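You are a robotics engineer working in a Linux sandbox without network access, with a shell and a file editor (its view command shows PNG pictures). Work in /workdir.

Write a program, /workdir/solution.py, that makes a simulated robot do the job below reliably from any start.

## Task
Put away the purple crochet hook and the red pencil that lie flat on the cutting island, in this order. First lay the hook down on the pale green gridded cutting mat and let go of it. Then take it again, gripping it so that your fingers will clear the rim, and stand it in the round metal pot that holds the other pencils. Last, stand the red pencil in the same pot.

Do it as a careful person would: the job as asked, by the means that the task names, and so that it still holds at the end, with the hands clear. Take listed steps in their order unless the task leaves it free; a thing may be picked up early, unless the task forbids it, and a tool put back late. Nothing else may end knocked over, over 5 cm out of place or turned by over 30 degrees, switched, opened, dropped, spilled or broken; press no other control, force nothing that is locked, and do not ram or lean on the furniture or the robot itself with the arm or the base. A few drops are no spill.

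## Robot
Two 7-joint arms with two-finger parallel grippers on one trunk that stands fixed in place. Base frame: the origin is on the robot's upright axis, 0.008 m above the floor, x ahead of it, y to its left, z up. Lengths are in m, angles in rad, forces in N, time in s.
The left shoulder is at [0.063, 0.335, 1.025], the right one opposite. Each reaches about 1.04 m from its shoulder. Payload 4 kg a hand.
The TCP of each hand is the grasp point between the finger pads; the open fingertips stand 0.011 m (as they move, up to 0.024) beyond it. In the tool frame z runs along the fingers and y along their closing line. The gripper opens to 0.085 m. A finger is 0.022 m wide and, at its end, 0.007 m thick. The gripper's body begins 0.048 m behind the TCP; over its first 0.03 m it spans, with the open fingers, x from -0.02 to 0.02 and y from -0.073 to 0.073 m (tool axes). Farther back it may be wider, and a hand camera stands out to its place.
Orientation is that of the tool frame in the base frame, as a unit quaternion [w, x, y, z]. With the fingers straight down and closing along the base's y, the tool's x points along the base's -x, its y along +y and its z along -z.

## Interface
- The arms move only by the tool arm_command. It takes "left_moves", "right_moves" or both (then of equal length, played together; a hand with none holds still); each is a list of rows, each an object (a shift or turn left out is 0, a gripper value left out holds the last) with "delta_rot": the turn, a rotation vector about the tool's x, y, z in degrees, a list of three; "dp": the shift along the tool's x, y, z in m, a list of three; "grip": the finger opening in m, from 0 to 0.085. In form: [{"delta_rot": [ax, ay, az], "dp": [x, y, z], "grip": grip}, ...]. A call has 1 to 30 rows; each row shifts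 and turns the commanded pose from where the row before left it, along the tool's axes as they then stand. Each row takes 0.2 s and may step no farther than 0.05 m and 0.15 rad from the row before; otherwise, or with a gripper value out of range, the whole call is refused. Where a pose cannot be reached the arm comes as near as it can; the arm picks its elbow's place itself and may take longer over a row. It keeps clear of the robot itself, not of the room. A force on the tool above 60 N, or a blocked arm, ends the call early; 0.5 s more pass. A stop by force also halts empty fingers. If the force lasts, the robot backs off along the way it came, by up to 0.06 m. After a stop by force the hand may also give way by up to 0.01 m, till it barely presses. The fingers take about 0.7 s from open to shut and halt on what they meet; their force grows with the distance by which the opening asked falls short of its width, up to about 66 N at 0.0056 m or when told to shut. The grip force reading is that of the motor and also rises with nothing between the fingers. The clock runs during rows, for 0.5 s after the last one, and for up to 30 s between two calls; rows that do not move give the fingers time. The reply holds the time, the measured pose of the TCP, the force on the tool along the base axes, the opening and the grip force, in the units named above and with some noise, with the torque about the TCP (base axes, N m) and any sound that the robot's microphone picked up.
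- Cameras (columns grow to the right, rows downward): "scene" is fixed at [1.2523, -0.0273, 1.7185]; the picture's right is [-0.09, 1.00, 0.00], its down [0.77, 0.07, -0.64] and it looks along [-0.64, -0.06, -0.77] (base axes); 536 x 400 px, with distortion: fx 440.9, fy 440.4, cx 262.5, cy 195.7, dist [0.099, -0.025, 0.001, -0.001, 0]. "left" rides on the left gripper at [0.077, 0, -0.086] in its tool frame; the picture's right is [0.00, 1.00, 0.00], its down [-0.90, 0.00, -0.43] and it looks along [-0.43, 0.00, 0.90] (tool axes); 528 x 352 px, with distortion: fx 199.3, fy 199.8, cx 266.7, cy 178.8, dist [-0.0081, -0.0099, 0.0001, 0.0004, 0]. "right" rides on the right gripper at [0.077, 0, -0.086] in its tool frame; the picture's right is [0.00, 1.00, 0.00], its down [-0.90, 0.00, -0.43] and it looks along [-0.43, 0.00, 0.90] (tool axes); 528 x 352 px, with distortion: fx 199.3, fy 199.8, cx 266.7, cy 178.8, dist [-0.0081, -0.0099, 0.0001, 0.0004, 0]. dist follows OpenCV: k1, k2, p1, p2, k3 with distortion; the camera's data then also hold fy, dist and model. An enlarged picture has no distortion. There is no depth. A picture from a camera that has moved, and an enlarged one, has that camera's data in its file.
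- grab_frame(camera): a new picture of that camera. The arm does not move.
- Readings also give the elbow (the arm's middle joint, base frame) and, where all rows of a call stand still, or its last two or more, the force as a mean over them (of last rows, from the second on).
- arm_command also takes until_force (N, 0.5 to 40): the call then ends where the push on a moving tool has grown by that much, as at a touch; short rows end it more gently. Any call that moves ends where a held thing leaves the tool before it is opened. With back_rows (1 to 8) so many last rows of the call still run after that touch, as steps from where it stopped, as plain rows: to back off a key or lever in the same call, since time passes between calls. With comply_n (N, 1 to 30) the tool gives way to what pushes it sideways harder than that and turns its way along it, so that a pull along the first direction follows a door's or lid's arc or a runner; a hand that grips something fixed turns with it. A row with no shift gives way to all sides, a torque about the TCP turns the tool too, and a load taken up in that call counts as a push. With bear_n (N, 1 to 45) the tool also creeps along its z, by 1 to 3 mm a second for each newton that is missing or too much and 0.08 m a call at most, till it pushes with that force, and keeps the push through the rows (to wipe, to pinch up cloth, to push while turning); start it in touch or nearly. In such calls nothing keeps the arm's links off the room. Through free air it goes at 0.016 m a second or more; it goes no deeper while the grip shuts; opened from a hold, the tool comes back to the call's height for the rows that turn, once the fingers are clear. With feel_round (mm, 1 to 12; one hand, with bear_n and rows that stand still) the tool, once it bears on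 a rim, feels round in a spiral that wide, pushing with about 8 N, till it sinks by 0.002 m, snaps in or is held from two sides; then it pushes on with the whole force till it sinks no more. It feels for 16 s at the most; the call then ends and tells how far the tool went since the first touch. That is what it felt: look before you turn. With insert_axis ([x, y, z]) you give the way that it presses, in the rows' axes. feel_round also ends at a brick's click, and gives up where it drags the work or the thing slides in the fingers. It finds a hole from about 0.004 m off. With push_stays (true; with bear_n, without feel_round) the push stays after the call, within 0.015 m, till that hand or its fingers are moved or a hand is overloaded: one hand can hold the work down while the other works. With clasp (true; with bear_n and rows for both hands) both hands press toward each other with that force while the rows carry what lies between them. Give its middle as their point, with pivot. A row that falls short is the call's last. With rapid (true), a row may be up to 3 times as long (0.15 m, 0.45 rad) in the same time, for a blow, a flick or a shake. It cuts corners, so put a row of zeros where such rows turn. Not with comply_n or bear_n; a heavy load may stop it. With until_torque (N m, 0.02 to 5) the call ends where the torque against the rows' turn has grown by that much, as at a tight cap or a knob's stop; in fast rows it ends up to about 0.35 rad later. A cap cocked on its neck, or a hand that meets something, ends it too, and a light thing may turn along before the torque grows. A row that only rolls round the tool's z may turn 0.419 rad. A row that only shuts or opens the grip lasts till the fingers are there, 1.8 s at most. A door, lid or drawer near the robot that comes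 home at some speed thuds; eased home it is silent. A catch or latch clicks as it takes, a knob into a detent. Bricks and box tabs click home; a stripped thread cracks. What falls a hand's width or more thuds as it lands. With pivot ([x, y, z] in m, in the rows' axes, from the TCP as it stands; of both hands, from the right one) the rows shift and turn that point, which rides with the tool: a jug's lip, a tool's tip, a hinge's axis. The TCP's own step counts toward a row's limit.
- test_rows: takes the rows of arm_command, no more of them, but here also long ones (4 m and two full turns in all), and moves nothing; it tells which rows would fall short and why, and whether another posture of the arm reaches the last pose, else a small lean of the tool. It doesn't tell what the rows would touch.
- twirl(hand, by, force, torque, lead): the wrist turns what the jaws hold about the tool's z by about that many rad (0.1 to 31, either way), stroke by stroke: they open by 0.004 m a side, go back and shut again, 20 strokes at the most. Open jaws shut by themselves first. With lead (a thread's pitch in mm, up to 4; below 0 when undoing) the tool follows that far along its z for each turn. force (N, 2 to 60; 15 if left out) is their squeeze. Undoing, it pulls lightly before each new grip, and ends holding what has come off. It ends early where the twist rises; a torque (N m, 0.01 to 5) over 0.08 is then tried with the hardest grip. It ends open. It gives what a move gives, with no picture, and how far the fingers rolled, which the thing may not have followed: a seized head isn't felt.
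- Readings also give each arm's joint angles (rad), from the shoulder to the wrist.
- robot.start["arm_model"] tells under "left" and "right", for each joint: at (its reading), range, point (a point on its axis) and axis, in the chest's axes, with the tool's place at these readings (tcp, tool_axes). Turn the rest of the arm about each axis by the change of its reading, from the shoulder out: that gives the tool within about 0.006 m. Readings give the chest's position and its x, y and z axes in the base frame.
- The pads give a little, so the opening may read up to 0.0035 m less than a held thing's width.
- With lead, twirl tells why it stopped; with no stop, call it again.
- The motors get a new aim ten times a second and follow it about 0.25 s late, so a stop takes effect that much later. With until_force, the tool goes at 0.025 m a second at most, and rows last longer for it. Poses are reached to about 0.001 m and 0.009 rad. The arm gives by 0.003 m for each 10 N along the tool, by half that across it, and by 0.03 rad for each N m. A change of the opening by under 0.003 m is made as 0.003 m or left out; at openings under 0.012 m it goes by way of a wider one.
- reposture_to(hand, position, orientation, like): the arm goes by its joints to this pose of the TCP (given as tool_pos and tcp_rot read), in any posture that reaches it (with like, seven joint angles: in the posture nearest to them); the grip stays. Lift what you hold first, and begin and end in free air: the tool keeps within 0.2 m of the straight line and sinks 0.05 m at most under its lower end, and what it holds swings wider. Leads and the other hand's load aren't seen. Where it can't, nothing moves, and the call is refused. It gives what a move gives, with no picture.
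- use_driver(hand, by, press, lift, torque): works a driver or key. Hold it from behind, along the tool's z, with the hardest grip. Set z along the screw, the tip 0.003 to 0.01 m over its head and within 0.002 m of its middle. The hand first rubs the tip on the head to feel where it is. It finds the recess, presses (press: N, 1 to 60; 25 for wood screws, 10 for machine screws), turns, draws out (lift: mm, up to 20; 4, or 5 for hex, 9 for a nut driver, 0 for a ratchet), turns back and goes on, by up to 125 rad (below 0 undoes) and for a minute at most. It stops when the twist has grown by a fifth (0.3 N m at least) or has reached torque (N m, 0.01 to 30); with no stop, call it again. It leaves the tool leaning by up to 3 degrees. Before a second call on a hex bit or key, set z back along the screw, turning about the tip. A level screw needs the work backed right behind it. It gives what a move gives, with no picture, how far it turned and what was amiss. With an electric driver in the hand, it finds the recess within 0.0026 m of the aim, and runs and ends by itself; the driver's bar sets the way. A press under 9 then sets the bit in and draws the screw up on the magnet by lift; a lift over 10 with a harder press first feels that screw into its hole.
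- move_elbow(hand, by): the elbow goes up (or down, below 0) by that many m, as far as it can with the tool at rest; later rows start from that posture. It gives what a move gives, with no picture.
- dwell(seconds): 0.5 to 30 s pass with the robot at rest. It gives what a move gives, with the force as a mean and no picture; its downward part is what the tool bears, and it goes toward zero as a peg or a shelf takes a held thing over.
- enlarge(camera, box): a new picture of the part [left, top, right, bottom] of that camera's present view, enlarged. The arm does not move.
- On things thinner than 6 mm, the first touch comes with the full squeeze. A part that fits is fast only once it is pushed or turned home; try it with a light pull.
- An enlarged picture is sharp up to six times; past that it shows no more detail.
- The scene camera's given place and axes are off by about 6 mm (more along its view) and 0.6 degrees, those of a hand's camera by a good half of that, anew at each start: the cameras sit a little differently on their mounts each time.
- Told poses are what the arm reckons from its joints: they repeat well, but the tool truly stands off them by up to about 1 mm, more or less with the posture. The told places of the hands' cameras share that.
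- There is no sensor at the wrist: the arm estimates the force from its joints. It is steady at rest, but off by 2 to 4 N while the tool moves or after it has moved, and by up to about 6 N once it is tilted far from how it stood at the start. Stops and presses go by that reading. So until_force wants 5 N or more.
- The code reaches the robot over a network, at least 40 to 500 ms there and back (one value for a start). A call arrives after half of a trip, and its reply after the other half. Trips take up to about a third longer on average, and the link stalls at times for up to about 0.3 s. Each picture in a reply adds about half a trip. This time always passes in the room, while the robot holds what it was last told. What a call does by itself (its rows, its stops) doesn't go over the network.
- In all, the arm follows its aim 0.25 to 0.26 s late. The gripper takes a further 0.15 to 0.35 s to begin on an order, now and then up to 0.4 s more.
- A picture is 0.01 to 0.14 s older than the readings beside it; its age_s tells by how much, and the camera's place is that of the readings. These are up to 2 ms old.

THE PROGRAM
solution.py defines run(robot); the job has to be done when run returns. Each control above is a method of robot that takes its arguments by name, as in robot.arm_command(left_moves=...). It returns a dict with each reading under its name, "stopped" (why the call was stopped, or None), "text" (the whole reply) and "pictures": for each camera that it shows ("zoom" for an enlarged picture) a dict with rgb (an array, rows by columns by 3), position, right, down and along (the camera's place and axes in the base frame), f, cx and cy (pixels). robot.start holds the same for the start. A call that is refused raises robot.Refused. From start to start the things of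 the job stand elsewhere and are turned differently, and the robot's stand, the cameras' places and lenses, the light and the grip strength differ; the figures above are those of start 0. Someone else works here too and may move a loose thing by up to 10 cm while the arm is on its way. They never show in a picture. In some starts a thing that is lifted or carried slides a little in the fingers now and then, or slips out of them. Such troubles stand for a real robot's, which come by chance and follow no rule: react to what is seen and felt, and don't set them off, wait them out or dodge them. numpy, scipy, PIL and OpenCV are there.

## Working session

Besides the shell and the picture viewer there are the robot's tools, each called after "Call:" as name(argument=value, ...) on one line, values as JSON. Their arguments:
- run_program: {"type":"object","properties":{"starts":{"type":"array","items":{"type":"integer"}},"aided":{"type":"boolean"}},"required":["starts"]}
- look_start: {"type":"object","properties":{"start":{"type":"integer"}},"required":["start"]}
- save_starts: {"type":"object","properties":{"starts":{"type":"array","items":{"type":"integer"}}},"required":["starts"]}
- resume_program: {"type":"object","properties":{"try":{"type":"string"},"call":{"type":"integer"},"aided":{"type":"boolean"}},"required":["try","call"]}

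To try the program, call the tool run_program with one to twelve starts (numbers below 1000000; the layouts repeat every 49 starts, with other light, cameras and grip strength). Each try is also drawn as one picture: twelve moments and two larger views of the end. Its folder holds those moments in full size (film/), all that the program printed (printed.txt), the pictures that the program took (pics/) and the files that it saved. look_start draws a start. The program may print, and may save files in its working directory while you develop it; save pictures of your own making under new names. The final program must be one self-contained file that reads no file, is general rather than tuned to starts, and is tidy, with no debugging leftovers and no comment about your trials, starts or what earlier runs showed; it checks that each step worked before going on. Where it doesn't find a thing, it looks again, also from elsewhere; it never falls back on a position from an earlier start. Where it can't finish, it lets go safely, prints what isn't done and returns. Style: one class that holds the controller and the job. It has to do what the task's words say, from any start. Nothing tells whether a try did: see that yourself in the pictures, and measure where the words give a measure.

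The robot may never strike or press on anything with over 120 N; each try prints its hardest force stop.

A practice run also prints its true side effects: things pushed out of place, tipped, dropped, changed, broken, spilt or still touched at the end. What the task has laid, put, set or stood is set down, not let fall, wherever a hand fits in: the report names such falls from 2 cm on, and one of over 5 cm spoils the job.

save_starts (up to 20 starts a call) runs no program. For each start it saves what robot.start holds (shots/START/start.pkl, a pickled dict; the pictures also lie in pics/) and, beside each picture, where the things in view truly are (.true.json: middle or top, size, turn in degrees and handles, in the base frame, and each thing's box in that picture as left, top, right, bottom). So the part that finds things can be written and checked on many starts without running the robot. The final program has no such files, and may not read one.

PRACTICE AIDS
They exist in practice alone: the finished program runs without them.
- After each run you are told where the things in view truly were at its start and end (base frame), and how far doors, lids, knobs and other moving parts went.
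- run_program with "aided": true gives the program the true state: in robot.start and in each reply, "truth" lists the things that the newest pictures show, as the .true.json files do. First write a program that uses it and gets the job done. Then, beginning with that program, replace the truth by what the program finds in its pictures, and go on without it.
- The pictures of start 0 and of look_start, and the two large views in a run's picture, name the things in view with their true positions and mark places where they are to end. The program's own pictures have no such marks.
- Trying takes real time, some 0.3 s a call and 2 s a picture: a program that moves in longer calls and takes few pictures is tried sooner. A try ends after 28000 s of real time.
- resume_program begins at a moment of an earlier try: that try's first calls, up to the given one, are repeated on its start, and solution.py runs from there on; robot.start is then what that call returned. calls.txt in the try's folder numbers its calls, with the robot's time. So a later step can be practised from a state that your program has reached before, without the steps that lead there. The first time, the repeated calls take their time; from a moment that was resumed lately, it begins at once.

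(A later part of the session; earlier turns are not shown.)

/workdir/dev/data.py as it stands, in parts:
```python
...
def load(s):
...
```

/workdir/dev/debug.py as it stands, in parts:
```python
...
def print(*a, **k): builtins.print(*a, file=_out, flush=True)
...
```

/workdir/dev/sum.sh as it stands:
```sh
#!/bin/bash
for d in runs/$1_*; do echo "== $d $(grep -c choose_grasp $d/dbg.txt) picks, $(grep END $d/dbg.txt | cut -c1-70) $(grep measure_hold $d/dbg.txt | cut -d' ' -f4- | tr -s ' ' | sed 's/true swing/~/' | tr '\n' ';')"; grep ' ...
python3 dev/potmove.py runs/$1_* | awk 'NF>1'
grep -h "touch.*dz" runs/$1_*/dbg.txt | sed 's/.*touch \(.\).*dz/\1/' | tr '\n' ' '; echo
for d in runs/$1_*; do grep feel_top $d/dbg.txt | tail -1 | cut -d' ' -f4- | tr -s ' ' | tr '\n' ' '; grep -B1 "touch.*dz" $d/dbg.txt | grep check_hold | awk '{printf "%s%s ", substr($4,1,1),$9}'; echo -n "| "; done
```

Call:
run_program(starts=[56,71,120,49,50,52,53,54,55,57,58,59], aided=true)

```text
start 56: the program ran to its end; ended at 354 s after 189 calls; force stops 0; side effects: none; picture: runs/022_start56/film.png
truly, at the start (base frame, m): crochet hook middle [0.602, 0.028, 0.945], turned -2.0 degrees; cutting mat top [0.893, 0.067, 0.942], turned -92.0 degrees; pencil middle [0.51, -0.047, 0.943], turned -92.0 degrees; pencil middle [0.461, 0.002, 1.027], turned -6.0 degrees; pencil middle [0.438, 0.025, 1.023], turned -6.0 degrees; pencil middle [0.508, 0.025, 1.03], turned -6.0 degrees; pencil middle [0.441, 0.061, 1.035], turned -6.0 degrees; pencil middle [0.469, 0.078, 1.031], turned -6.0 degrees; pin box middle [0.567, -0.154, 0.952], turned -92.0 degrees; pencil middle [0.509, 0.047, 1.026], turned -7.0 degrees; pencil pot middle [0.473, 0.039, 0.999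], turned -6.0 degrees; thread catcher middle [0.328, -0.109, 0.81], turned -92.0 degrees; pattern portfolio middle [0.546, 0.317, 0.983], turned -89.0 degrees; pattern portfolio middle [0.546, 0.309, 0.975], turned -77.0 degrees; pattern portfolio middle [0.543, 0.31, 0.964], turned -88.0 degrees; pattern portfolio middle [0.548, 0.3, 0.945], turned -85.0 degrees
truly, at the end (base frame, m): crochet hook middle [0.485, 0.011, 1.015], turned -162.0 degrees; cutting mat top [0.893, 0.067, 0.942], turned -92.0 degrees; pencil pot top [0.473, 0.039, 0.943], turned -6.0 degrees; pencil middle [0.456, 0.066, 1.022], turned -119.0 degrees; pattern portfolio middle [0.546, 0.317, 0.983], turned -89.0 degrees; pattern portfolio middle [0.546, 0.309, 0.975], turned -77.0 degrees; pattern portfolio middle [0.543, 0.31, 0.964], turned -88.0 degrees; pattern portfolio middle [0.555, 0.315, 0.954], turned -77.0 degrees; pattern portfolio middle [0.548, 0.3, 0.945], turned -85.0 degrees; pencil middle [0.469, 0.078, 1.031], turned -6.0 degrees; pencil middle [0.441, 0.061, 1.035], turned -6.0 degrees
truly, parts that move: near island drawer slides from 0 (shut) to 312 (open) mm: 0 at the start, 0 to 0 on the way, 0 at the end

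start 71: the program ran to its end; ended at 1006 s after 625 calls; force stops 0; side effects: pencil pot was pushed out of place; pencil was pushed out of place; pencil was pushed out of place; pencil was pushed out of place; picture: runs/022_start71/film.png
truly, at the start (base frame, m): crochet hook middle [0.865, -0.082, 0.93], turned -116.0 degrees; cutting mat top [0.896, 0.218, 0.927], turned 132.0 degrees; pencil middle [0.787, -0.216, 0.928], turned -47.0 degrees; pattern portfolio middle [0.562, 0.074, 0.968], turned -46.0 degrees; pattern portfolio middle [0.567, 0.067, 0.96], turned -34.0 degrees; pattern portfolio middle [0.565, 0.066, 0.949], turned -44.0 degrees; pattern portfolio middle [0.57, 0.078, 0.939], turned -33.0 degrees; pattern portfolio middle [0.575, 0.062, 0.93], turned -41.0 degrees; pencil middle [0.671, -0.234, 1.012], turned -48.0 degrees; pencil middle [0.669, -0.202, 1.008], turned -48.0 degrees; pencil middle [0.696, -0.177, 1.02], turned -48.0 degrees; pencil middle [0.721, -0.248, 1.015], turned -48.0 degrees; pencil pot middle [0.705, -0.215, 0.984], turned -48.0 degrees; pencil middle [0.728, -0.183, 1.016], turned -48.0 degrees; pencil middle [0.737, -0.233, 1.011], turned -49.0 degrees
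truly, at the end (base frame, m): crochet hook middle [0.774, -0.136, 0.992], turned -94.0 degrees; cutting mat top [0.896, 0.218, 0.927], turned 132.0 degrees; pencil middle [0.765, -0.099, 1.007], turned -80.0 degrees
truly, parts that move: near island drawer slides from 0 (shut) to 312 (open) mm: 0 at the start, 0 to 0 on the way, 0 at the end

start 120: the program ran to its end; ended at 528 s after 267 calls; force stops 0; side effects: none; picture: runs/022_start120/film.png
truly, at the start (base frame, m): crochet hook middle [0.865, -0.082, 0.93], turned -116.0 degrees; cutting mat top [0.896, 0.218, 0.927], turned 132.0 degrees; pencil middle [0.787, -0.217, 0.928], turned -46.0 degrees; pencil middle [0.669, -0.202, 1.008], turned -48.0 degrees; pencil middle [0.671, -0.234, 1.012], turned -48.0 degrees; pencil middle [0.696, -0.177, 1.02], turned -48.0 degrees; pattern portfolio middle [0.562, 0.074, 0.968], turned -46.0 degrees; pattern portfolio middle [0.567, 0.067, 0.96], turned -34.0 degrees; pencil middle [0.728, -0.183, 1.016], turned -48.0 degrees; pencil pot middle [0.705, -0.215, 0.984], turned -48.0 degrees; pencil middle [0.721, -0.248, 1.015], turned -48.0 degrees; pattern portfolio middle [0.565, 0.066, 0.949], turned -44.0 degrees; pattern portfolio middle [0.57, 0.078, 0.939], turned -33.0 degrees; pencil middle [0.737, -0.233, 1.011], turned -49.0 degrees; pattern portfolio middle [0.575, 0.062, 0.93], turned -41.0 degrees
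truly, at the end (base frame, m): crochet hook middle [0.708, -0.23, 1.001], turned -163.0 degrees; cutting mat top [0.903, 0.218, 0.927], turned 133.0 degrees; pencil pot top [0.705, -0.215, 0.928], turned -48.0 degrees; pencil middle [0.706, -0.186, 1.005], turned 135.0 degrees

start 49: the program ran to its end; ended at 296 s after 152 calls; force stops 0; side effects: none; picture: runs/022_start49/film.png
truly, at the start (base frame, m): crochet hook middle [0.707, -0.022, 0.927], turned 167.0 degrees; cutting mat top [0.787, -0.277, 0.925], turned -176.0 degrees; pencil pot top [0.69, 0.158, 0.926], turned -176.0 degrees; pencil middle [0.638, 0.094, 0.926], turned -175.0 degrees; thread tangle middle [0.544, -0.152, 0.929], turned -114.0 degrees; marking chalk middle [0.645, -0.228, 0.929], turned -156.0 degrees; pin box middle [0.538, 0.028, 0.934], turned -176.0 degrees; thimble middle [0.636, -0.347, 0.936], turned -176.0 degrees; thread tangle middle [0.565, -0.411, 0.929], turned -112.0 degrees; pencil middle [0.654, 0.165, 1.012], turned -177.0 degrees; pencil middle [0.656, 0.144, 1.009], turned -177.0 degrees; thread catcher middle [0.561, 0.269, 0.793], turned -176.0 degrees; pencil middle [0.701, 0.12, 1.014], turned -176.0 degrees; pencil middle [0.696, 0.196, 1.01], turned -176.0 degrees; pencil pot middle [0.69, 0.158, 0.982], turned -176.0 degrees; pencil middle [0.726, 0.141, 1.018], turned -176.0 degrees
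truly, at the end (base frame, m): crochet hook middle [0.671, 0.181, 0.997], turned -139.0 degrees; cutting mat top [0.787, -0.277, 0.925], turned -176.0 degrees; pencil pot top [0.69, 0.158, 0.926], turned -176.0 degrees; pencil middle [0.721, 0.158, 1.003], turned 89.0 degrees; thread tangle middle [0.565, -0.411, 0.929], turned -112.0 degrees
truly, parts that move: near island drawer slides from 0 (shut) to 312 (open) mm: 0 at the start, 0 to 0 on the way, 0 at the end

start 50: the program ran to its end; ended at 344 s after 185 calls; force stops 0; side effects: none; picture: runs/022_start50/film.png
truly, at the start (base frame, m): crochet hook middle [0.664, -0.072, 0.93], turned 46.0 degrees; cutting mat top [0.92, -0.045, 0.928], turned -95.0 degrees; pencil middle [0.53, -0.135, 0.929], turned -94.0 degrees; pencil middle [0.462, -0.108, 1.015], turned -96.0 degrees; pencil middle [0.438, -0.061, 1.013], turned -95.0 degrees; pencil middle [0.483, -0.109, 1.012], turned -96.0 degrees; pencil middle [0.461, -0.039, 1.009], turned -96.0 degrees; pencil middle [0.497, -0.041, 1.021], turned -95.0 degrees; pencil middle [0.514, -0.068, 1.017], turned -95.0 degrees; pencil pot middle [0.475, -0.073, 0.985], turned -95.0 degrees; thread catcher middle [0.344, -0.183, 0.796], turned -95.0 degrees; pattern portfolio middle [0.59, 0.228, 0.969], turned -93.0 degrees; pattern portfolio middle [0.589, 0.219, 0.961], turned -81.0 degrees; pattern portfolio middle [0.586, 0.22, 0.95], turned -92.0 degrees; pattern portfolio middle [0.591, 0.21, 0.931], turned -89.0 degrees; pattern portfolio middle [0.598, 0.225, 0.94], turned -81.0 degrees
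truly, at the end (base frame, m): crochet hook middle [0.46, -0.092, 1.002], turned 141.0 degrees; cutting mat top [0.92, -0.045, 0.928], turned -95.0 degrees; pencil pot top [0.475, -0.073, 0.929], turned -95.0 degrees; pencil middle [0.504, -0.086, 1.007], turned -54.0 degrees; pencil middle [0.462, -0.108, 1.015], turned -95.0 degrees; pencil middle [0.483, -0.109, 1.012], turned -96.0 degrees; pattern portfolio middle [0.59, 0.228, 0.969], turned -93.0 degrees; thread catcher middle [0.344, -0.183, 0.796], turned -95.0 degrees; pin box middle [0.579, -0.244, 0.937], turned -95.0 degrees; pattern portfolio middle [0.589, 0.219, 0.961], turned -81.0 degrees
truly, parts that move: near island drawer slides from 0 (shut) to 312 (open) mm: 0 at the start, 0 to 0 on the way, 0 at the end

start 52: the program ran to its end; ended at 254 s after 142 calls; force stops 0; side effects: none; picture: runs/022_start52/film.png
truly, at the start (base frame, m): crochet hook middle [0.626, -0.045, 0.932], turned 99.0 degrees; cutting mat top [0.87, 0.068, 0.929], turned -86.0 degrees; pencil middle [0.501, -0.088, 0.931], turned -83.0 degrees; pencil middle [0.416, -0.004, 1.01], turned -86.0 degrees; pencil middle [0.453, 0.0, 1.022], turned -85.0 degrees; pencil middle [0.398, -0.03, 1.014], turned -86.0 degrees; pencil middle [0.474, -0.024, 1.018], turned -86.0 degrees; pencil middle [0.43, -0.072, 1.017], turned -86.0 degrees; pencil pot middle [0.437, -0.036, 0.987], turned -86.0 degrees; pencil middle [0.451, -0.07, 1.013], turned -86.0 degrees; pattern portfolio middle [0.498, 0.28, 0.971], turned -83.0 degrees; pattern portfolio middle [0.499, 0.272, 0.963], turned -71.0 degrees; pattern portfolio middle [0.496, 0.273, 0.952], turned -82.0 degrees; pattern portfolio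 middle [0.502, 0.263, 0.933], turned -79.0 degrees; pattern portfolio middle [0.507, 0.279, 0.942], turned -71.0 degrees; thread catcher middle [0.327, -0.166, 0.798], turned -86.0 degrees
truly, at the end (base frame, m): crochet hook middle [0.416, -0.057, 1.002], turned 140.0 degrees; cutting mat top [0.87, 0.068, 0.929], turned -86.0 degrees; pencil pot top [0.437, -0.036, 0.931], turned -86.0 degrees; pencil middle [0.467, -0.045, 1.008], turned 60.0 degrees; pattern portfolio middle [0.498, 0.28, 0.971], turned -83.0 degrees; pattern portfolio middle [0.499, 0.272, 0.963], turned -71.0 degrees; pattern portfolio middle [0.496, 0.273, 0.952], turned -82.0 degrees; pattern portfolio middle [0.507, 0.279, 0.942], turned -71.0 degrees; pattern portfolio middle [0.502, 0.263, 0.933], turned -79.0 degrees; pencil middle [0.43, -0.072, 1.017], turned -86.0 degrees

start 53: the program ran to its end; ended at 326 s after 147 calls; force stops 0; side effects: none; picture: runs/022_start53/film.png
truly, at the start (base frame, m): crochet hook middle [0.661, 0.05, 0.942], turned 90.0 degrees; cutting mat top [0.782, -0.215, 0.94], turned -177.0 degrees; pencil pot top [0.689, 0.221, 0.941], turned -177.0 degrees; pencil middle [0.636, 0.158, 0.941], turned -175.0 degrees; thread tangle middle [0.54, -0.087, 0.944], turned -115.0 degrees; marking chalk middle [0.64, -0.164, 0.944], turned -157.0 degrees; thread tangle middle [0.559, -0.347, 0.944], turned -113.0 degrees; thimble middle [0.631, -0.283, 0.951], turned -177.0 degrees; pin box middle [0.535, 0.093, 0.949], turned -177.0 degrees; pencil middle [0.653, 0.229, 1.027], turned -177.0 degrees; pencil middle [0.655, 0.208, 1.024], turned -178.0 degrees; thread catcher middle [0.561, 0.334, 0.808], turned -177.0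 degrees; cutting mat middle [0.782, -0.215, 0.938], turned -177.0 degrees; pencil middle [0.7, 0.183, 1.029], turned -177.0 degrees; pencil middle [0.695, 0.259, 1.025], turned -177.0 degrees; near island drawer middle [0.654, -0.11, 0.781], slid to 0.0 (shut 0.0, open 0.312)
truly, at the end (base frame, m): crochet hook middle [0.67, 0.246, 1.013], turned -141.0 degrees; cutting mat top [0.782, -0.215, 0.94], turned -177.0 degrees; pencil pot top [0.689, 0.221, 0.941], turned -177.0 degrees; pencil middle [0.688, 0.216, 1.007], turned 146.0 degrees; thread tangle middle [0.559, -0.347, 0.944], turned -113.0 degrees
truly, parts that move: near island drawer slides from 0 (shut) to 312 (open) mm: 0 at the start, 0 to 0 on the way, 0 at the end

start 54: the program ran to its end; ended at 297 s after 163 calls; force stops 0; side effects: none; picture: runs/022_start54/film.png
truly, at the start (base frame, m): crochet hook middle [0.607, 0.002, 0.944], turned 70.0 degrees; cutting mat top [0.906, 0.0, 0.941], turned -95.0 degrees; pencil middle [0.516, -0.092, 0.942], turned -94.0 degrees; pencil middle [0.483, 0.002, 1.034], turned -95.0 degrees; pencil middle [0.447, 0.004, 1.022], turned -95.0 degrees; pencil middle [0.424, -0.018, 1.026], turned -95.0 degrees; pencil middle [0.5, -0.025, 1.03], turned -95.0 degrees; pencil pot middle [0.461, -0.03, 0.999], turned -95.0 degrees; pencil middle [0.448, -0.065, 1.029], turned -95.0 degrees; pencil middle [0.47, -0.066, 1.025], turned -96.0 degrees; pattern portfolio middle [0.574, 0.262, 0.975], turned -81.0 degrees; pattern portfolio middle [0.575, 0.271, 0.983], turned -93.0 degrees; pattern portfolio middle [0.572, 0.264, 0.964], turned -91.0 degrees; pattern portfolio middle [0.576, 0.253, 0.945], turned -88.0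 degrees; pattern portfolio middle [0.583, 0.268, 0.954], turned -80.0 degrees; thread catcher middle [0.331, -0.141, 0.81], turned -95.0 degrees
truly, at the end (base frame, m): crochet hook middle [0.477, -0.036, 1.009], turned -120.0 degrees; cutting mat top [0.906, 0.0, 0.941], turned -95.0 degrees; pencil pot top [0.461, -0.03, 0.943], turned -95.0 degrees; pencil middle [0.435, -0.048, 1.021], turned 121.0 degrees; pattern portfolio middle [0.575, 0.271, 0.983], turned -93.0 degrees; pattern portfolio middle [0.574, 0.262, 0.975], turned -81.0 degrees; pattern portfolio middle [0.572, 0.264, 0.964], turned -91.0 degrees; pattern portfolio middle [0.583, 0.268, 0.954], turned -80.0 degrees; pattern portfolio middle [0.576, 0.253, 0.945], turned -88.0 degrees; pencil middle [0.448, -0.065, 1.029], turned -96.0 degrees
truly, parts that move: near island drawer slides from 0 (shut) to 312 (open) mm: 0 at the start, 0 to 0 on the way, 0 at the end

start 55: the program ran to its end; ended at 258 s after 150 calls; force stops 0; side effects: none; picture: runs/022_start55/film.png
truly, at the start (base frame, m): crochet hook middle [0.615, -0.093, 0.939], turned 85.0 degrees; cutting mat top [0.903, 0.038, 0.936], turned -96.0 degrees; pencil middle [0.513, -0.051, 0.937], turned -94.0 degrees; pencil middle [0.422, 0.023, 1.021], turned -96.0 degrees; pencil middle [0.444, 0.046, 1.017], turned -96.0 degrees; pencil middle [0.481, 0.044, 1.029], turned -95.0 degrees; pencil middle [0.445, -0.024, 1.023], turned -96.0 degrees; pencil middle [0.498, 0.016, 1.025], turned -96.0 degrees; pencil middle [0.467, -0.025, 1.02], turned -96.0 degrees; pencil pot middle [0.459, 0.011, 0.993], turned -96.0 degrees; pin box middle [0.563, -0.16, 0.946], turned -96.0 degrees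; thread catcher middle [0.328, -0.098, 0.804], turned -96.0 degrees; pattern portfolio middle [0.575, 0.312, 0.977], turned -93.0 degrees; pattern portfolio middle [0.573, 0.303, 0.969], turned -81.0 degrees; pattern portfolio middle [0.571, 0.304, 0.958], turned -92.0 degrees; pattern portfolio middle [0.575, 0.294, 0.939], turned -89.0 degrees
truly, at the end (base frame, m): crochet hook middle [0.478, -0.007, 1.01], turned -141.0 degrees; cutting mat top [0.903, 0.038, 0.936], turned -96.0 degrees; pencil pot top [0.459, 0.011, 0.937], turned -96.0 degrees; pencil middle [0.429, 0.002, 1.015], turned -128.0 degrees; pattern portfolio middle [0.575, 0.312, 0.977], turned -93.0 degrees; pattern portfolio middle [0.573, 0.303, 0.969], turned -81.0 degrees; pattern portfolio middle [0.571, 0.304, 0.958], turned -92.0 degrees; pattern portfolio middle [0.583, 0.309, 0.948], turned -81.0 degrees; pattern portfolio middle [0.575, 0.294, 0.939], turned -89.0 degrees
truly, parts that move: near island drawer slides from 0 (shut) to 312 (open) mm: 0 at the start, 0 to 0 on the way, 0 at the end

start 57: the program ran to its end; ended at 272 s after 148 calls; force stops 0; side effects: none; picture: runs/022_start57/film.png
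truly, at the start (base frame, m): crochet hook middle [0.686, 0.008, 0.93], turned -33.0 degrees; cutting mat top [0.904, 0.083, 0.927], turned -85.0 degrees; pencil middle [0.537, -0.078, 0.929], turned -83.0 degrees; pencil middle [0.466, -0.065, 1.015], turned -85.0 degrees; pencil middle [0.434, -0.023, 1.012], turned -85.0 degrees; pencil middle [0.487, -0.062, 1.011], turned -85.0 degrees; pencil middle [0.451, 0.003, 1.009], turned -85.0 degrees; pencil middle [0.487, 0.008, 1.02], turned -84.0 degrees; pencil middle [0.51, -0.016, 1.016], turned -85.0 degrees; pencil pot middle [0.472, -0.028, 0.985], turned -85.0 degrees; thread catcher middle [0.364, -0.161, 0.796], turned -85.0 degrees; pattern portfolio middle [0.529, 0.289, 0.969], turned -82.0 degrees; pattern portfolio middle [0.529, 0.28, 0.961], turned -70.0 degrees; pattern portfolio middle [0.526, 0.281, 0.95], turned -81.0 degrees; pattern portfolio middle [0.533, 0.272, 0.931], turned -78.0 degrees; pattern portfolio middle [0.537, 0.288, 0.94], turned -70.0 degrees
truly, at the end (base frame, m): crochet hook middle [0.459, -0.048, 1.002], turned 139.0 degrees; cutting mat top [0.916, 0.084, 0.927], turned -84.0 degrees; pencil pot top [0.472, -0.028, 0.929], turned -85.0 degrees; pencil middle [0.504, -0.037, 1.007], turned 137.0 degrees; pattern portfolio middle [0.529, 0.289, 0.969], turned -82.0 degrees; pattern portfolio middle [0.529, 0.28, 0.961], turned -70.0 degrees; pattern portfolio middle [0.526, 0.281, 0.95], turned -81.0 degrees; pattern portfolio middle [0.537, 0.288, 0.94], turned -70.0 degrees; pattern portfolio middle [0.533, 0.272, 0.931], turned -78.0 degrees
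truly, parts that move: near island drawer slides from 0 (shut) to 312 (open) mm: 0 at the start, 0 to 0 on the way, 0 at the end

start 58: the program ran to its end; ended at 322 s after 155 calls; force stops 0; side effects: none; picture: runs/022_start58/film.png
truly, at the start (base frame, m): crochet hook middle [0.774, 0.06, 0.942], turned -177.0 degrees; cutting mat top [0.804, -0.215, 0.939], turned -175.0 degrees; pencil pot top [0.696, 0.217, 0.94], turned -175.0 degrees; pencil middle [0.646, 0.153, 0.94], turned -174.0 degrees; thread tangle middle [0.557, -0.096, 0.944], turned -113.0 degrees; pin box middle [0.547, 0.084, 0.949], turned -175.0 degrees; marking chalk middle [0.66, -0.169, 0.943], turned -155.0 degrees; pencil middle [0.66, 0.224, 1.026], turned -175.0 degrees; thimble middle [0.654, -0.288, 0.95], turned -175.0 degrees; pencil middle [0.663, 0.203, 1.023], turned -176.0 degrees; thread tangle middle [0.585, -0.354, 0.944], turned -111.0 degrees; thread catcher middle [0.565, 0.326, 0.807], turned -175.0 degrees; pencil middle [0.701, 0.256, 1.024], turned -175.0 degrees; pencil middle [0.708, 0.18, 1.028], turned -175.0 degrees; pencil pot middle [0.696, 0.217, 0.996], turned -175.0 degrees; pencil middle [0.728, 0.238, 1.02], turned -175.0 degrees
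truly, at the end (base frame, m): crochet hook middle [0.677, 0.24, 1.011], turned -139.0 degrees; cutting mat top [0.804, -0.215, 0.939], turned -175.0 degrees; pencil pot top [0.697, 0.217, 0.94], turned -175.0 degrees; pencil middle [0.684, 0.189, 1.018], turned 121.0 degrees; thread tangle middle [0.585, -0.354, 0.944], turned -111.0 degrees
truly, parts that move: near island drawer slides from 0 (shut) to 312 (open) mm: 0 at the start, 0 to 0 on the way, 0 at the end

start 59: the program ran to its end; ended at 338 s after 181 calls; force stops 0; side effects: none; picture: runs/022_start59/film.png
truly, at the start (base frame, m): crochet hook middle [0.61, 0.017, 0.928], turned 91.0 degrees; cutting mat top [0.794, -0.174, 0.925], turned -174.0 degrees; pencil pot top [0.697, 0.29, 0.927], turned -166.0 degrees; pencil middle [0.628, 0.19, 0.927], turned -174.0 degrees; thread tangle middle [0.545, -0.061, 0.93], turned -111.0 degrees; pin box middle [0.53, 0.119, 0.953], turned 6.0 degrees; marking chalk middle [0.649, -0.132, 0.93], turned -154.0 degrees; pencil middle [0.661, 0.291, 1.013], turned -166.0 degrees; thimble middle [0.646, -0.251, 0.937], turned -174.0 degrees; thread tangle middle [0.578, -0.319, 0.93], turned -109.0 degrees; pencil middle [0.667, 0.27, 1.009], turned -166.0 degrees; thread catcher middle [0.542, 0.361, 0.794], turned -174.0 degrees; pencil middle [0.716, 0.255, 1.014], turned -166.0 degrees; pencil middle [0.696, 0.329, 1.01], turned -166.0 degrees; pencil pot middle [0.697, 0.29, 0.983], turned -166.0 degrees; pencil middle [0.736, 0.281, 1.018], turned -165.0 degrees
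truly, at the end (base frame, m): crochet hook middle [0.696, 0.258, 0.998], turned 178.0 degrees; cutting mat top [0.799, -0.175, 0.925], turned -174.0 degrees; pencil pot top [0.697, 0.29, 0.927], turned -166.0 degrees; pencil middle [0.672, 0.309, 1.005], turned 179.0 degrees; thread tangle middle [0.578, -0.319, 0.93], turned -109.0 degrees; pencil middle [0.661, 0.291, 1.013], turned -166.0 degrees; thread catcher middle [0.542, 0.361, 0.794], turned -174.0 degrees
truly, parts that move: near island drawer slides from 0 (shut) to 312 (open) mm: 0 at the start, 0 to 0 on the way, 0 at the end
```

```bash
cd /workdir && dev/sum.sh 022 150
```

```text
== runs/022_start120 9 picks, END 527.5 267 standing {'pencil', 'hook'} cpu 60.234612236 hook True [2.06 0.48] ~ 2.9;pencil True [-2.06 0.48] ~ -2.3;
[68 142] !! /pick: the grip missed the hook 
[97 194] !! /pick: the grip missed the hook 
[120 239] MOVED thimble [0.747, 0.292, 0.938] 132.0 -> [0.754, 0.292, 0.938] 133.0 0 /pick
[120 239] MOVED marking chalk [0.845, 0.36, 0.931] 152.0 -> [0.852, 0.36, 0.931] 153.0 0 /pick
[138 274] MOVED crochet hook [0.777, 0.257, 0.933] 139.0 -> [0.822, 0.285, 0.933] 140.0 0 /pick/travel
[139 275] MOVED crochet hook [0.822, 0.285, 0.933] 140.0 -> [0.862, 0.309, 0.933] 140.0 0 /pick/travel
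[140 275] !! /pick/confirm: the hook is not where it was expected None
   FINAL hook [  3. -15.  17.] span 0.146 90    FINAL pencil [ 1. 29. 21.] span 0.155 20 
== runs/022_start49 4 picks, END 295.8 152 standing {'hook', 'pencil'} cpu 44.028983019 hook True [-0.69 0.5 ] ~ -0.6;pencil True [-0.23 0.49] ~ -0.4;
   FINAL hook [-19.  23.  15.] span 0.143 107    FINAL pencil [31.  0. 21.] span 0.154 19 
== runs/022_start50 6 picks, END 344.1 185 standing {'pencil', 'hook'} cpu 57.438090265 hook True [-0.23 0.49] ~ 0.4;pencil True [1.6 0.44] ~ 0.4;
[98 193] !! /lay/travel: stopped in row 17 (right hand): the held thing left the tool
[122 230] !! /stand/travel: stopped in row 7 (right hand): the held thing left the tool
   FINAL hook [-15. -19.  17.] span 0.146 80    FINAL pencil [ 29. -13.  22.] span 0.156 17 
== runs/022_start52 4 picks, END 253.5 142 standing {'pencil', 'hook'} cpu 43.496912807 hook True [-0.92 0.47] ~ -0.1;pencil True [-0.23 0.46] ~ -0.1;
   FINAL hook [-21. -21.  15.] span 0.142 72    FINAL pencil [30. -9. 21.] span 0.156 18 
== runs/022_start53 4 picks, END 325.6 147 standing {'pencil', 'hook'} cpu 43.909993237 hook True [-0.92 0.49] ~ -0.9;pencil True [-0.46 0.47] ~ -0.6;
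   FINAL hook [-19.  25.  16.] span 0.143 106    FINAL pencil [-1. -5. 10.] span 0.132 37 
== runs/022_start54 5 picks, END 297.3 163 standing {'hook', 'pencil'} cpu 53.484678595 hook True [-1.15 0.5 ] ~ -1.3;pencil True [0.69 0.46] ~ -0.4;
[110 203] MOVED red [0.7, -0.071, 0.942] 174.0 -> [0.674, -0.131, 0.942] 174.0 90 /pick/travel
[112 204] !! /pick/confirm: the pencil is not where it was expected None
   FINAL hook [16. -6. 10.] span 0.132 61    FINAL pencil [-26. -18.  22.] span 0.156 16 
== runs/022_start55 4 picks, END 257.8 150 standing {'hook', 'pencil'} cpu 56.669862014 hook True [1.38 0.5 ] ~ 2.5;pencil True [11.46 0.5 ] ~ 12.6;pencil True [11.23 0.5 ] ~ 13.0;
[125 222] !! /stand: the pencil has turned in the fingers 
   FINAL hook [ 19. -18.  17.] span 0.146 81    FINAL pencil [-30.  -9.  22.] span 0.156 17 
== runs/022_start56 6 picks, END 353.8 189 standing {'pencil', 'hook'} cpu 56.688234243 hook True [-0.46 0.46] ~ 0.1;pencil True [6.42 0.42] ~ 6.5;pencil True [6.65 0.44] ~ 6.2;
[35 74] MOVED crochet hook [0.602, 0.028, 0.945] -2.0 -> [0.609, 0.005, 0.945] -2.0 0 /pick/travel
[36 74] MOVED crochet hook [0.609, 0.005, 0.945] -2.0 -> [0.618, -0.029, 0.945] -2.0 0 /pick/confirm
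[36 74] !! /pick/confirm: the hook is not where it was expected None
[37 74] MOVED crochet hook [0.618, -0.029, 0.945] -2.0 -> [0.62, -0.038, 0.945] -2.0 0 /locate/travel
[112 217] !! /lay/travel: stopped in row 20 (right hand): the held thing left the tool
[139 266] !! /stand/travel: stopped in row 4 (right hand): the held thing left the tool
[165 310] !! /stand: the pencil has turned in the fingers 
   FINAL hook [ 12. -28.  16.] span 0.143 73    FINAL pencil [-17.  27.  23.] span 0.158 15 
== runs/022_start57 4 picks, END 272.1 148 standing {'pencil', 'hook'} cpu 46.72054558 hook True [-2.52 0.5 ] ~ -0.3;pencil True [-0.46 0.5 ] ~ -0.6;
[63 116] MOVED marking chalk [0.859, -0.061, 0.932] -65.0 -> [0.867, -0.061, 0.932] -64.0 0 /pick
[63 116] MOVED thimble [0.978, -0.066, 0.939] -85.0 -> [0.985, -0.065, 0.939] -84.0 0 /pick
[116 218] MOVED marking chalk [0.867, -0.061, 0.932] -64.0 -> [0.876, -0.06, 0.932] -64.0 0 /pick
[116 218] MOVED thimble [0.984, -0.065, 0.939] -84.0 -> [0.991, -0.065, 0.939] -85.0 0 /pick
   FINAL hook [-13. -20.  17.] span 0.145 80    FINAL pencil [32. -9. 22.] span 0.157 17 
== runs/022_start58 4 picks, END 321.4 155 standing {'hook', 'pencil'} cpu 44.915495117 hook True [-0.69 0.5 ] ~ 0.1;pencil True [0.23 0.49] ~ 0.4;
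[94 205] untangle reposture [-0.082, -0.187, 0.241, 1.347, -0.243, 1.121, 0.34]
   FINAL hook [-20.  23.  15.] span 0.143 107    FINAL pencil [-13. -28.  22.] span 0.157 16 
== runs/022_start59 5 picks, END 338.1 181 standing {'hook', 'pencil'} cpu 50.900826256 hook True [0.23 0.45] ~ 0.9;pencil True [0.23 0.44] ~ -0.6;
[69 133] !! /pick: stopped in row 4 (left hand): the held thing left the tool
[155 292] MOVED marking chalk [0.65, -0.133, 0.93] -154.0 -> [0.654, -0.133, 0.93] -153.0 0 /pick
[155 292] MOVED thimble [0.647, -0.252, 0.937] -174.0 -> [0.651, -0.252, 0.937] -174.0 0 /pick
   FINAL hook [ -1. -32.  15.] span 0.143 74    FINAL pencil [-25.  19.  22.] span 0.157 16 
== runs/022_start71 20 picks, END 1006.3 625 standing {'hook', 'pencil'} cpu 127.172143134 hook True [-0.23 0.47] ~ 1.0;pencil True [22.69 0.42] ~ 23.7;pencil True [22.46 0.42] ~ 23.3;pencil True [20.17 0.33] ~ 15.6;pencil True [0.46 0.46] ~ -9.8;
[38 75] MOVED crochet hook [0.865, -0.082, 0.93] -116.0 -> [0.892, -0.131, 0.93] -116.0 0 /pick/travel
[40 76] !! /pick/confirm: the hook is not where it was expected None
[54 102] untangle reposture [-0.101, -0.188, 0.225, 1.349, -0.246, 1.117, 0.351]
[104 195] !! /check_hold: the hook has slipped out 
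[130 238] !! /pick: stopped in row 4 (right hand): the held thing left the tool
[234 423] !! /stand: the pencil has turned in the fingers 
[240 433] !! /stand: the right arm fell short of its goal (0, array([[ 0.6352, -0.2387,  1.2867,  4.148 , -0.5683, -0.3022],        [ 0.6378, -0.2335,
[242 439] MOVED pencil pot [0.704, -0.214, 0.984] -48.0 -> [0.759, -0.123, 0.984] 11.0 0 /stand/travel
[242 439] !! /stand/travel: the right arm fell short of its goal (0, array([[ 0.6352, -0.2387,  1.2867,  4.148 , -0.5683, -0.3022],        [ 0.6378, -
[246 442] !! /stand: the pot has been moved 
[286 497] MOVED pencil pot [0.763, -0.124, 0.984] 10.0 -> [0.766, -0.127, 0.984] 10.0 0 /stand/touch
[290 503] MOVED red [0.772, -0.145, 1.0] -145.0 -> [0.768, -0.063, 0.928] 114.0 90 /inspect_pot/glimpse_pot
[290 503] MOVED red [0.768, -0.063, 0.928] 114.0 -> [0.772, -0.145, 1.0] -145.0 29 /inspect_pot/glimpse_pot
[291 503] MOVED red [0.772, -0.145, 1.0] -145.0 -> [0.768, -0.063, 0.928] 114.0 90 /inspect_pot/travel
   FINAL hook [-2. -6.  8.] span 0.128 56    FINAL pencil [  2. -17.  15.] span 0.143 31 
runs/022_start71 189 /lay/travel pot [-1.  1.  0.] 0 0
T 1.6 F -2.7 T 0.7 T -1.5 T 0.7 T -1.5 T 0.6 F -3.6 F -2.0 F -3.2 T 1.0 F -5.4 T 1.6 F -3.2 T -0.0 F -3.3 F -2.4 F -4.5 T 1.4 T -0.7 T 2.1 T -0.8 T 1.7 F -2.4 F -1.6 
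[0.5 5.6 0.1 0.3 0. 0.5 0.2] h1.3 p2.5 | [-0.3 -0.1 0.2 -0.2] h0.3 p2.3 | [-0.1 -0. -0.3 -0.2 -0.4] h1.2 p2.2 | [-0.7 -0.5 -0.3 -0.9] h0.8 p4.7 | [-1. 0.1 -0.5 0.1] h3.4 p3.9 | [-0.5 -0.6 -0.6 0.4] h-0.9 p6.0 | [-0.1 -0.1 -0.2 -0.1] h1.4 p4.0 | [0.4 0.9 0.2 0.6 0.5] h1.4 p4.0 | h-2.2 p3.4 | [-0.7 0.1 -0.5 0.1] h-0.4 p1.3 | [-0.4 -0.7 -0.6 -0.3 -0.7] h-0.9 p0.7 | [0.5 0.2 0.7 0.8 1.1 0.5 0.3 0.5 5.5 6.8 0.7 0.4 0.5] h-0.4 p-215.5 | 
```

View /workdir/runs/022_start71/film.png

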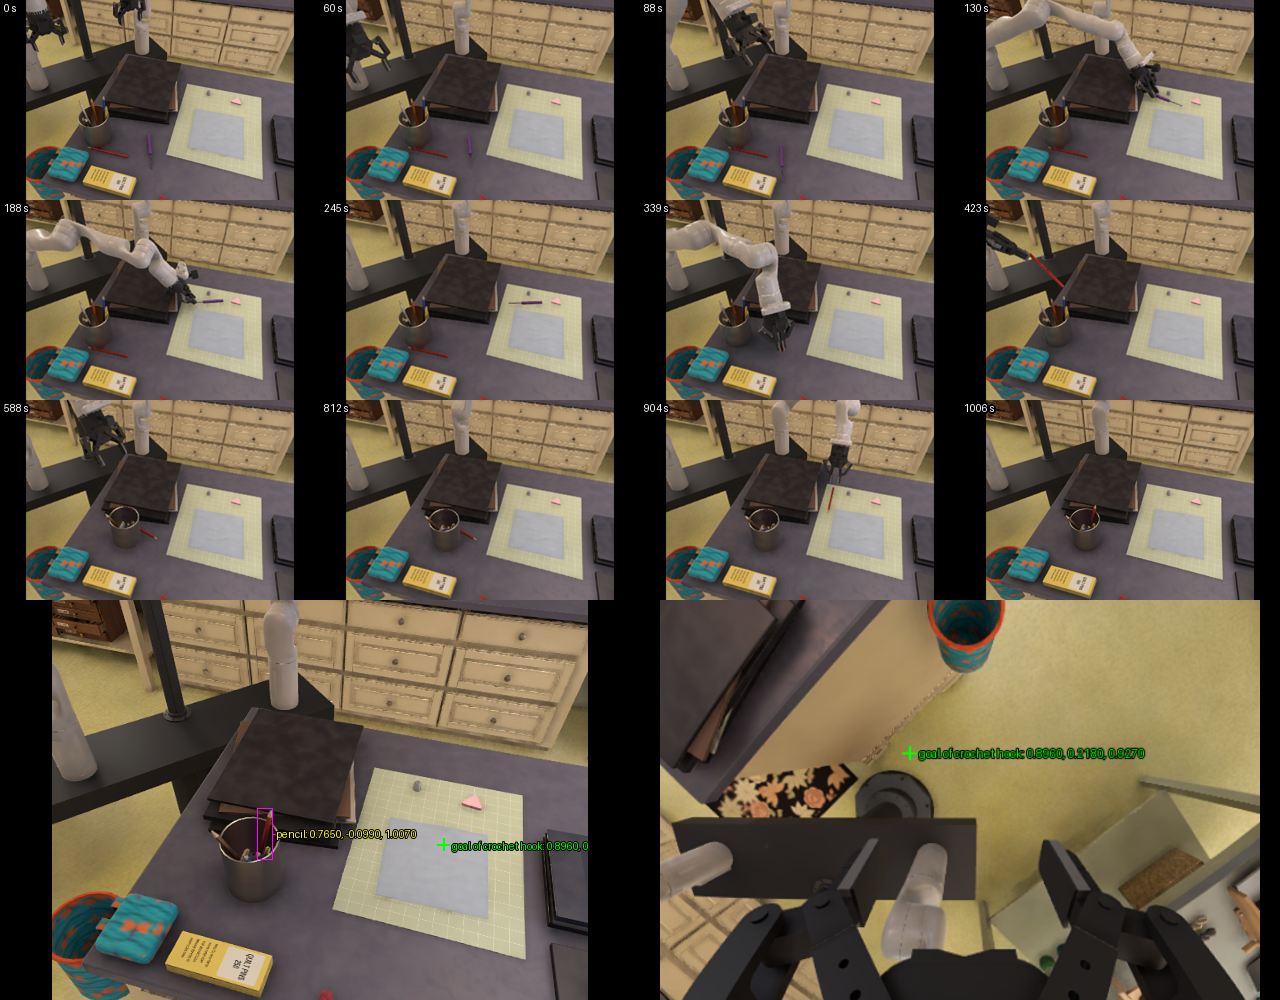

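```bash
cd /workdir && grep -v "MOVED fabric\|MOVED red\|MOVED white" runs/022_start71/dbg.txt | awk -F'[][ ]' '$2>=222 && $2<=330' | cut -c1-170 | grep -v feel_top; sed -n 232,246p runs/022_start71/calls.txt; python3 - <<'E'
import pickle,numpy as np
start,log,keep=pickle.load(open('/workdir/runs/022_start71/log.pkl','rb'))
for i in range(226,235):
    n,k,r,tag=log[i]
    if 'clock' in r: print(i+1,n,tag,r['clock'],r['right_tool_pos'],r['right_joint angles'],r['right_elbow'])
E
```

```text
[222 402] confirm pencil [ 0.8888  0.3318  0.9315 -2.3267  0.    ] [0.99 0.16] err al -2.5 ac -1.1 z 0.5 an -0.3
[225 408] touch True [ 0.784  0.221  0.951  0.817  0.873 -0.   ] F[-0.3, 0.8, 1.5] over -1.0
[233 423] find_pot [ 0.703  -0.219   0.9245] [0.45 0.16] [-1.  -5.   0.5]
[234 423] measure_hold pencil True [22.69  0.42] true swing 23.7
[234 423] check_hold pencil w0.0088 centre err al 6.3 ac -24.1 y -0.6
[234 423] !! /stand: the pencil has turned in the fingers (np.float64(22.689128687180588), np.float64(0.4209727140573355))
[237 426] find_pot [ 0.703  -0.219   0.9245] [0.44 0.17] [-1.  -5.   0.5]
[238 426] measure_hold pencil True [22.46  0.42] true swing 23.3
[238 426] check_hold pencil w0.0088 centre err al 1.2 ac -0.6 y -0.9
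[240 433] !! /stand: the right arm fell short of its goal (0, array([[ 0.6352, -0.2387,  1.2867,  4.148 , -0.5683, -0.3022],        [ 0.6378, -0.2335,  1.2662,  4.15  , -
[242 439] MOVED pencil pot [0.704, -0.214, 0.984] -48.0 -> [0.759, -0.123, 0.984] 11.0 0 /stand/travel
[242 439] !! /stand/travel: the right arm fell short of its goal (0, array([[ 0.6352, -0.2387,  1.2867,  4.148 , -0.5683, -0.3022],        [ 0.6378, -0.2335,  1.2662,  4.
[246 442] find_pot [ 0.757  -0.13    0.9245] [0.57 0.17] [-2.  -7.   0.5]
[246 442] !! /stand: the pot has been moved (np.float64(0.5706670548532199), np.float64(0.1673647474321101))
[247 442] find_pot [ 0.757  -0.13    0.9245] [0.57 0.17] [-2.  -7.   0.5]
[258 456] find_pot [ 0.759  -0.124   0.9245] [0.59 0.35] [ 0.  -1.   0.5]
[268 466] find_pot [ 0.758  -0.124   0.9245] [0.44 0.15] [-1.  -1.   0.5]
[278 475] find_pot [ 0.758  -0.124   0.9245] [0.44 0.22] [-1.  -1.   0.5]
[278 475] find_standing hook 0.74
[278 475] find_pencils 4
[282 486] find_pot [ 0.757  -0.13    0.9245] [0.57 0.16] [-2.  -7.   0.5]
[283 486] measure_hold pencil True [20.17  0.33] true swing 15.6
[283 486] check_hold pencil w0.0080 centre err al -212.1 ac 33.8 y -48.0
[286 497] MOVED pencil pot [0.763, -0.124, 0.984] 10.0 -> [0.766, -0.127, 0.984] 10.0 0 /stand/touch
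[286 497] touch False [ 0.712 -0.08   1.076  2.778 -0.54  -0.137] F[-1.0, 0.1, 0.4] dz -2.4
[290 503] find_pot [ 0.764  -0.134   0.9245] [0.56 0.22] [-2.  -7.   0.5]
[304 520] find_pot [ 0.765  -0.128   0.9245] [0.52 0.22] [-1.  -1.   0.5]
[304 520] find_standing hook 0.97
[304 520] find_standing pencil 0.34
[304 520] find_pencils 5
[314 528] find_rod pencil None (array([ 0.772, -0.145,  1.   ]), np.float64(-4.101523742186674), 29)
[315 528] find_pot [ 0.764  -0.134   0.9245] [0.56 0.22] [-2.  -7.   0.5]
[326 538] find_pot [ 0.765  -0.128   0.9245] [0.52 0.24] [-1.  -1.   0.5]
[326 538] find_standing hook 0.96
[326 538] find_standing pencil 0.34
[326 538] find_pencils 5
232 423.2 s arm_command
233 423.4 s enlarge
234 423.6 s enlarge
235 424.2 s test_rows
236 426.1 s arm_command
237 426.2 s enlarge
238 426.4 s enlarge
239 432.1 s arm_command
240 433.1 s arm_command
241 433.9 s test_rows
242 439.2 s arm_command
243 439.8 s test_rows
244 441.1 s arm_command
245 442.1 s arm_command
246 442.2 s enlarge
227 arm_command /pick 410.4 [0.7839, 0.2209, 0.9518] [0.506, 1.098, -0.283, 0.716, 0.061, 0.49, 0.251] [0.3901, -0.153, 1.218]
228 arm_command /pick 411.8 [0.7842, 0.221, 0.9868] [0.515, 1.075, -0.278, 0.651, 0.059, 0.578, 0.243] [0.3842, -0.1531, 1.227]
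230 arm_command /stand/travel 419.0 [0.6526, -0.0782, 1.1973] [0.419, 0.637, 0.375, 0.553, -0.469, 1.653, -1.342] [0.2931, -0.2331, 1.3611]
231 arm_command /stand/travel 422.4 [0.6403, -0.2451, 1.284] [-0.099, 0.419, 0.316, 0.948, -1.011, 1.588, -1.356] [0.2311, -0.3531, 1.409]
232 arm_command /stand/travel 423.2 [0.6413, -0.2455, 1.2804] [-0.101, 0.415, 0.312, 0.969, -1.018, 1.576, -1.339] [0.2302, -0.3531, 1.409]
```

```bash
cd /workdir && cat > solution.py <<'E'
import numpy as np, cv2
def run(robot):
    r=robot.start
    print(r['text'][:1100])
    a=robot.enlarge(camera='scene',box=[0,60,240,330]); b=robot.grab_frame(camera='right')
    for t in a.get('truth',[])+b.get('truth',[]):
        if t['name'] in('pencil pot','crochet hook') or t['name']=='pencil' and abs(t['size'][2]-.16)<.001: print(t['name'],t.get('centre'),t.get('tilt'),t.get('foot_top_z'))
    A=a['pictures']['zoom']['rgb']; B=b['pictures']['right']['rgb']
    A=cv2.resize(A,(int(A.shape[1]*500/A.shape[0]),500)); B=cv2.resize(B,(750,500))
    cv2.imwrite('peek.jpg',np.hstack([A,B])[...,::-1])
    print(robot.start.get('arm_model',{}).get('right',{}).get('range'))
E
```

```text
(no output)
```

Call:
resume_program(try="022_start71", call=240, aided=true)

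```text
start 71: the program ran to its end; ended at 434 s after 2 calls; force stops 0; side effects: pencil is still touched; pencil is still touched; picture: runs/023_start71/film.png
truly, at the start (base frame, m): crochet hook middle [0.865, -0.082, 0.93], turned -116.0 degrees; cutting mat top [0.896, 0.218, 0.927], turned 132.0 degrees; pencil middle [0.787, -0.216, 0.928], turned -47.0 degrees; pattern portfolio middle [0.562, 0.074, 0.968], turned -46.0 degrees; pattern portfolio middle [0.567, 0.067, 0.96], turned -34.0 degrees; pattern portfolio middle [0.565, 0.066, 0.949], turned -44.0 degrees; pattern portfolio middle [0.57, 0.078, 0.939], turned -33.0 degrees; pattern portfolio middle [0.575, 0.062, 0.93], turned -41.0 degrees; pencil middle [0.671, -0.234, 1.012], turned -48.0 degrees; pencil middle [0.669, -0.202, 1.008], turned -48.0 degrees; pencil middle [0.696, -0.177, 1.02], turned -48.0 degrees; pencil middle [0.721, -0.248, 1.015], turned -48.0 degrees; pencil pot middle [0.705, -0.215, 0.984], turned -48.0 degrees; pencil middle [0.728, -0.183, 1.016], turned -48.0 degrees; pencil middle [0.737, -0.233, 1.011], turned -49.0 degrees
truly, at the end (base frame, m): crochet hook middle [0.709, -0.238, 1.001], turned -160.0 degrees; cutting mat top [0.896, 0.218, 0.927], turned 132.0 degrees; pencil middle [0.685, -0.191, 1.036], turned 89.0 degrees; pencil middle [0.695, -0.176, 1.02], turned -47.0 degrees; pencil middle [0.671, -0.198, 1.008], turned -48.0 degrees; pencil middle [0.671, -0.234, 1.012], turned -48.0 degrees; pencil middle [0.727, -0.182, 1.016], turned -47.0 degrees; pencil middle [0.721, -0.247, 1.015], turned -48.0 degrees; pencil middle [0.736, -0.232, 1.011], turned -48.0 degrees; pencil pot middle [0.704, -0.214, 0.984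], turned -48.0 degrees; thread catcher middle [0.697, -0.385, 0.795], turned -48.0 degrees; pin box middle [0.901, -0.254, 0.937], turned -48.0 degrees; pattern portfolio middle [0.567, 0.067, 0.96], turned -34.0 degrees; pattern portfolio middle [0.562, 0.074, 0.968], turned -46.0 degrees; pattern portfolio middle [0.565, 0.066, 0.949], turned -44.0 degrees; pattern portfolio middle [0.575, 0.062, 0.93], turned -41.0 degrees
truly, parts that move: near island drawer slides from 0 (shut) to 312 (open) mm: 0 at the start, 0 to 0 on the way, 0 at the end
clock: 433.1
left_tool_pos: [0.3215, 0.4201, 1.2603]
left_tcp_rot: [0.003, 0.995, 0.0, 0.099]
left_contact_force: [-1.5, -0.5, -0.3]
left_moment: [0.07, -0.51, -0.04]
left_grip_width: 0.0243
left_grip_force: 0.2
left_joint angles: [0.171, -0.197, 0.419, 1.34, 0.028, 1.791, 0.258]
left_elbow: [-0.0169, 0.3489, 1.4379]
right_tool_pos: [0.6622, -0.188, 1.1126]
right_tcp_rot: [0.158, -0.508, 0.845, -0.056]
right_contact_force: [-4.1, 2.0, 21.3]
right_moment: [-0.06, -0.07, -0.09]
right_grip_width: 0.0088
right_grip_force: 78.4
right_joint angles: [0.508, 0.524, 0.531, 1.047, -0.307, 1.297, -2.105]
right_elbow: [0.25, -0.232, 1.387]
right joints allow a turn about the tool's z of: [1.047, -5.585]
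chest position: [-0.0006, 0.0, 1.0247]
chest axes: [[1.0, 0.0, 0.0005], [0.0, 1.0, -0.0002], [-0.0005, 0.0002, 1.0]]
crochet hook [0.709, -0.238, 1.001] 78 [0.928, 1.073]
pencil [0.685, -0.191, 1.036] 16 [0.957, 1.114]
pencil [0.671, -0.198, 1.008] 8 [0.928, 1.088]
pencil pot [0.704, -0.214, 0.984] 0 [0.924, 1.045]
crochet hook [0.709, -0.238, 1.001] 78 [0.928, 1.073]
pencil [0.685, -0.191, 1.036] 16 [0.957, 1.114]
pencil [0.671, -0.198, 1.008] 8 [0.928, 1.088]
pencil pot [0.704, -0.214, 0.984] 0 [0.924, 1.045]
[[-3.05433, 3.05433], [-2.19911, 2.19911], [-3.05433, 3.05433], [0.03491, 2.53073], [-3.05433, 3.05433], [-2.04204, 2.04204], [-3.05433, 3.05433]]
```

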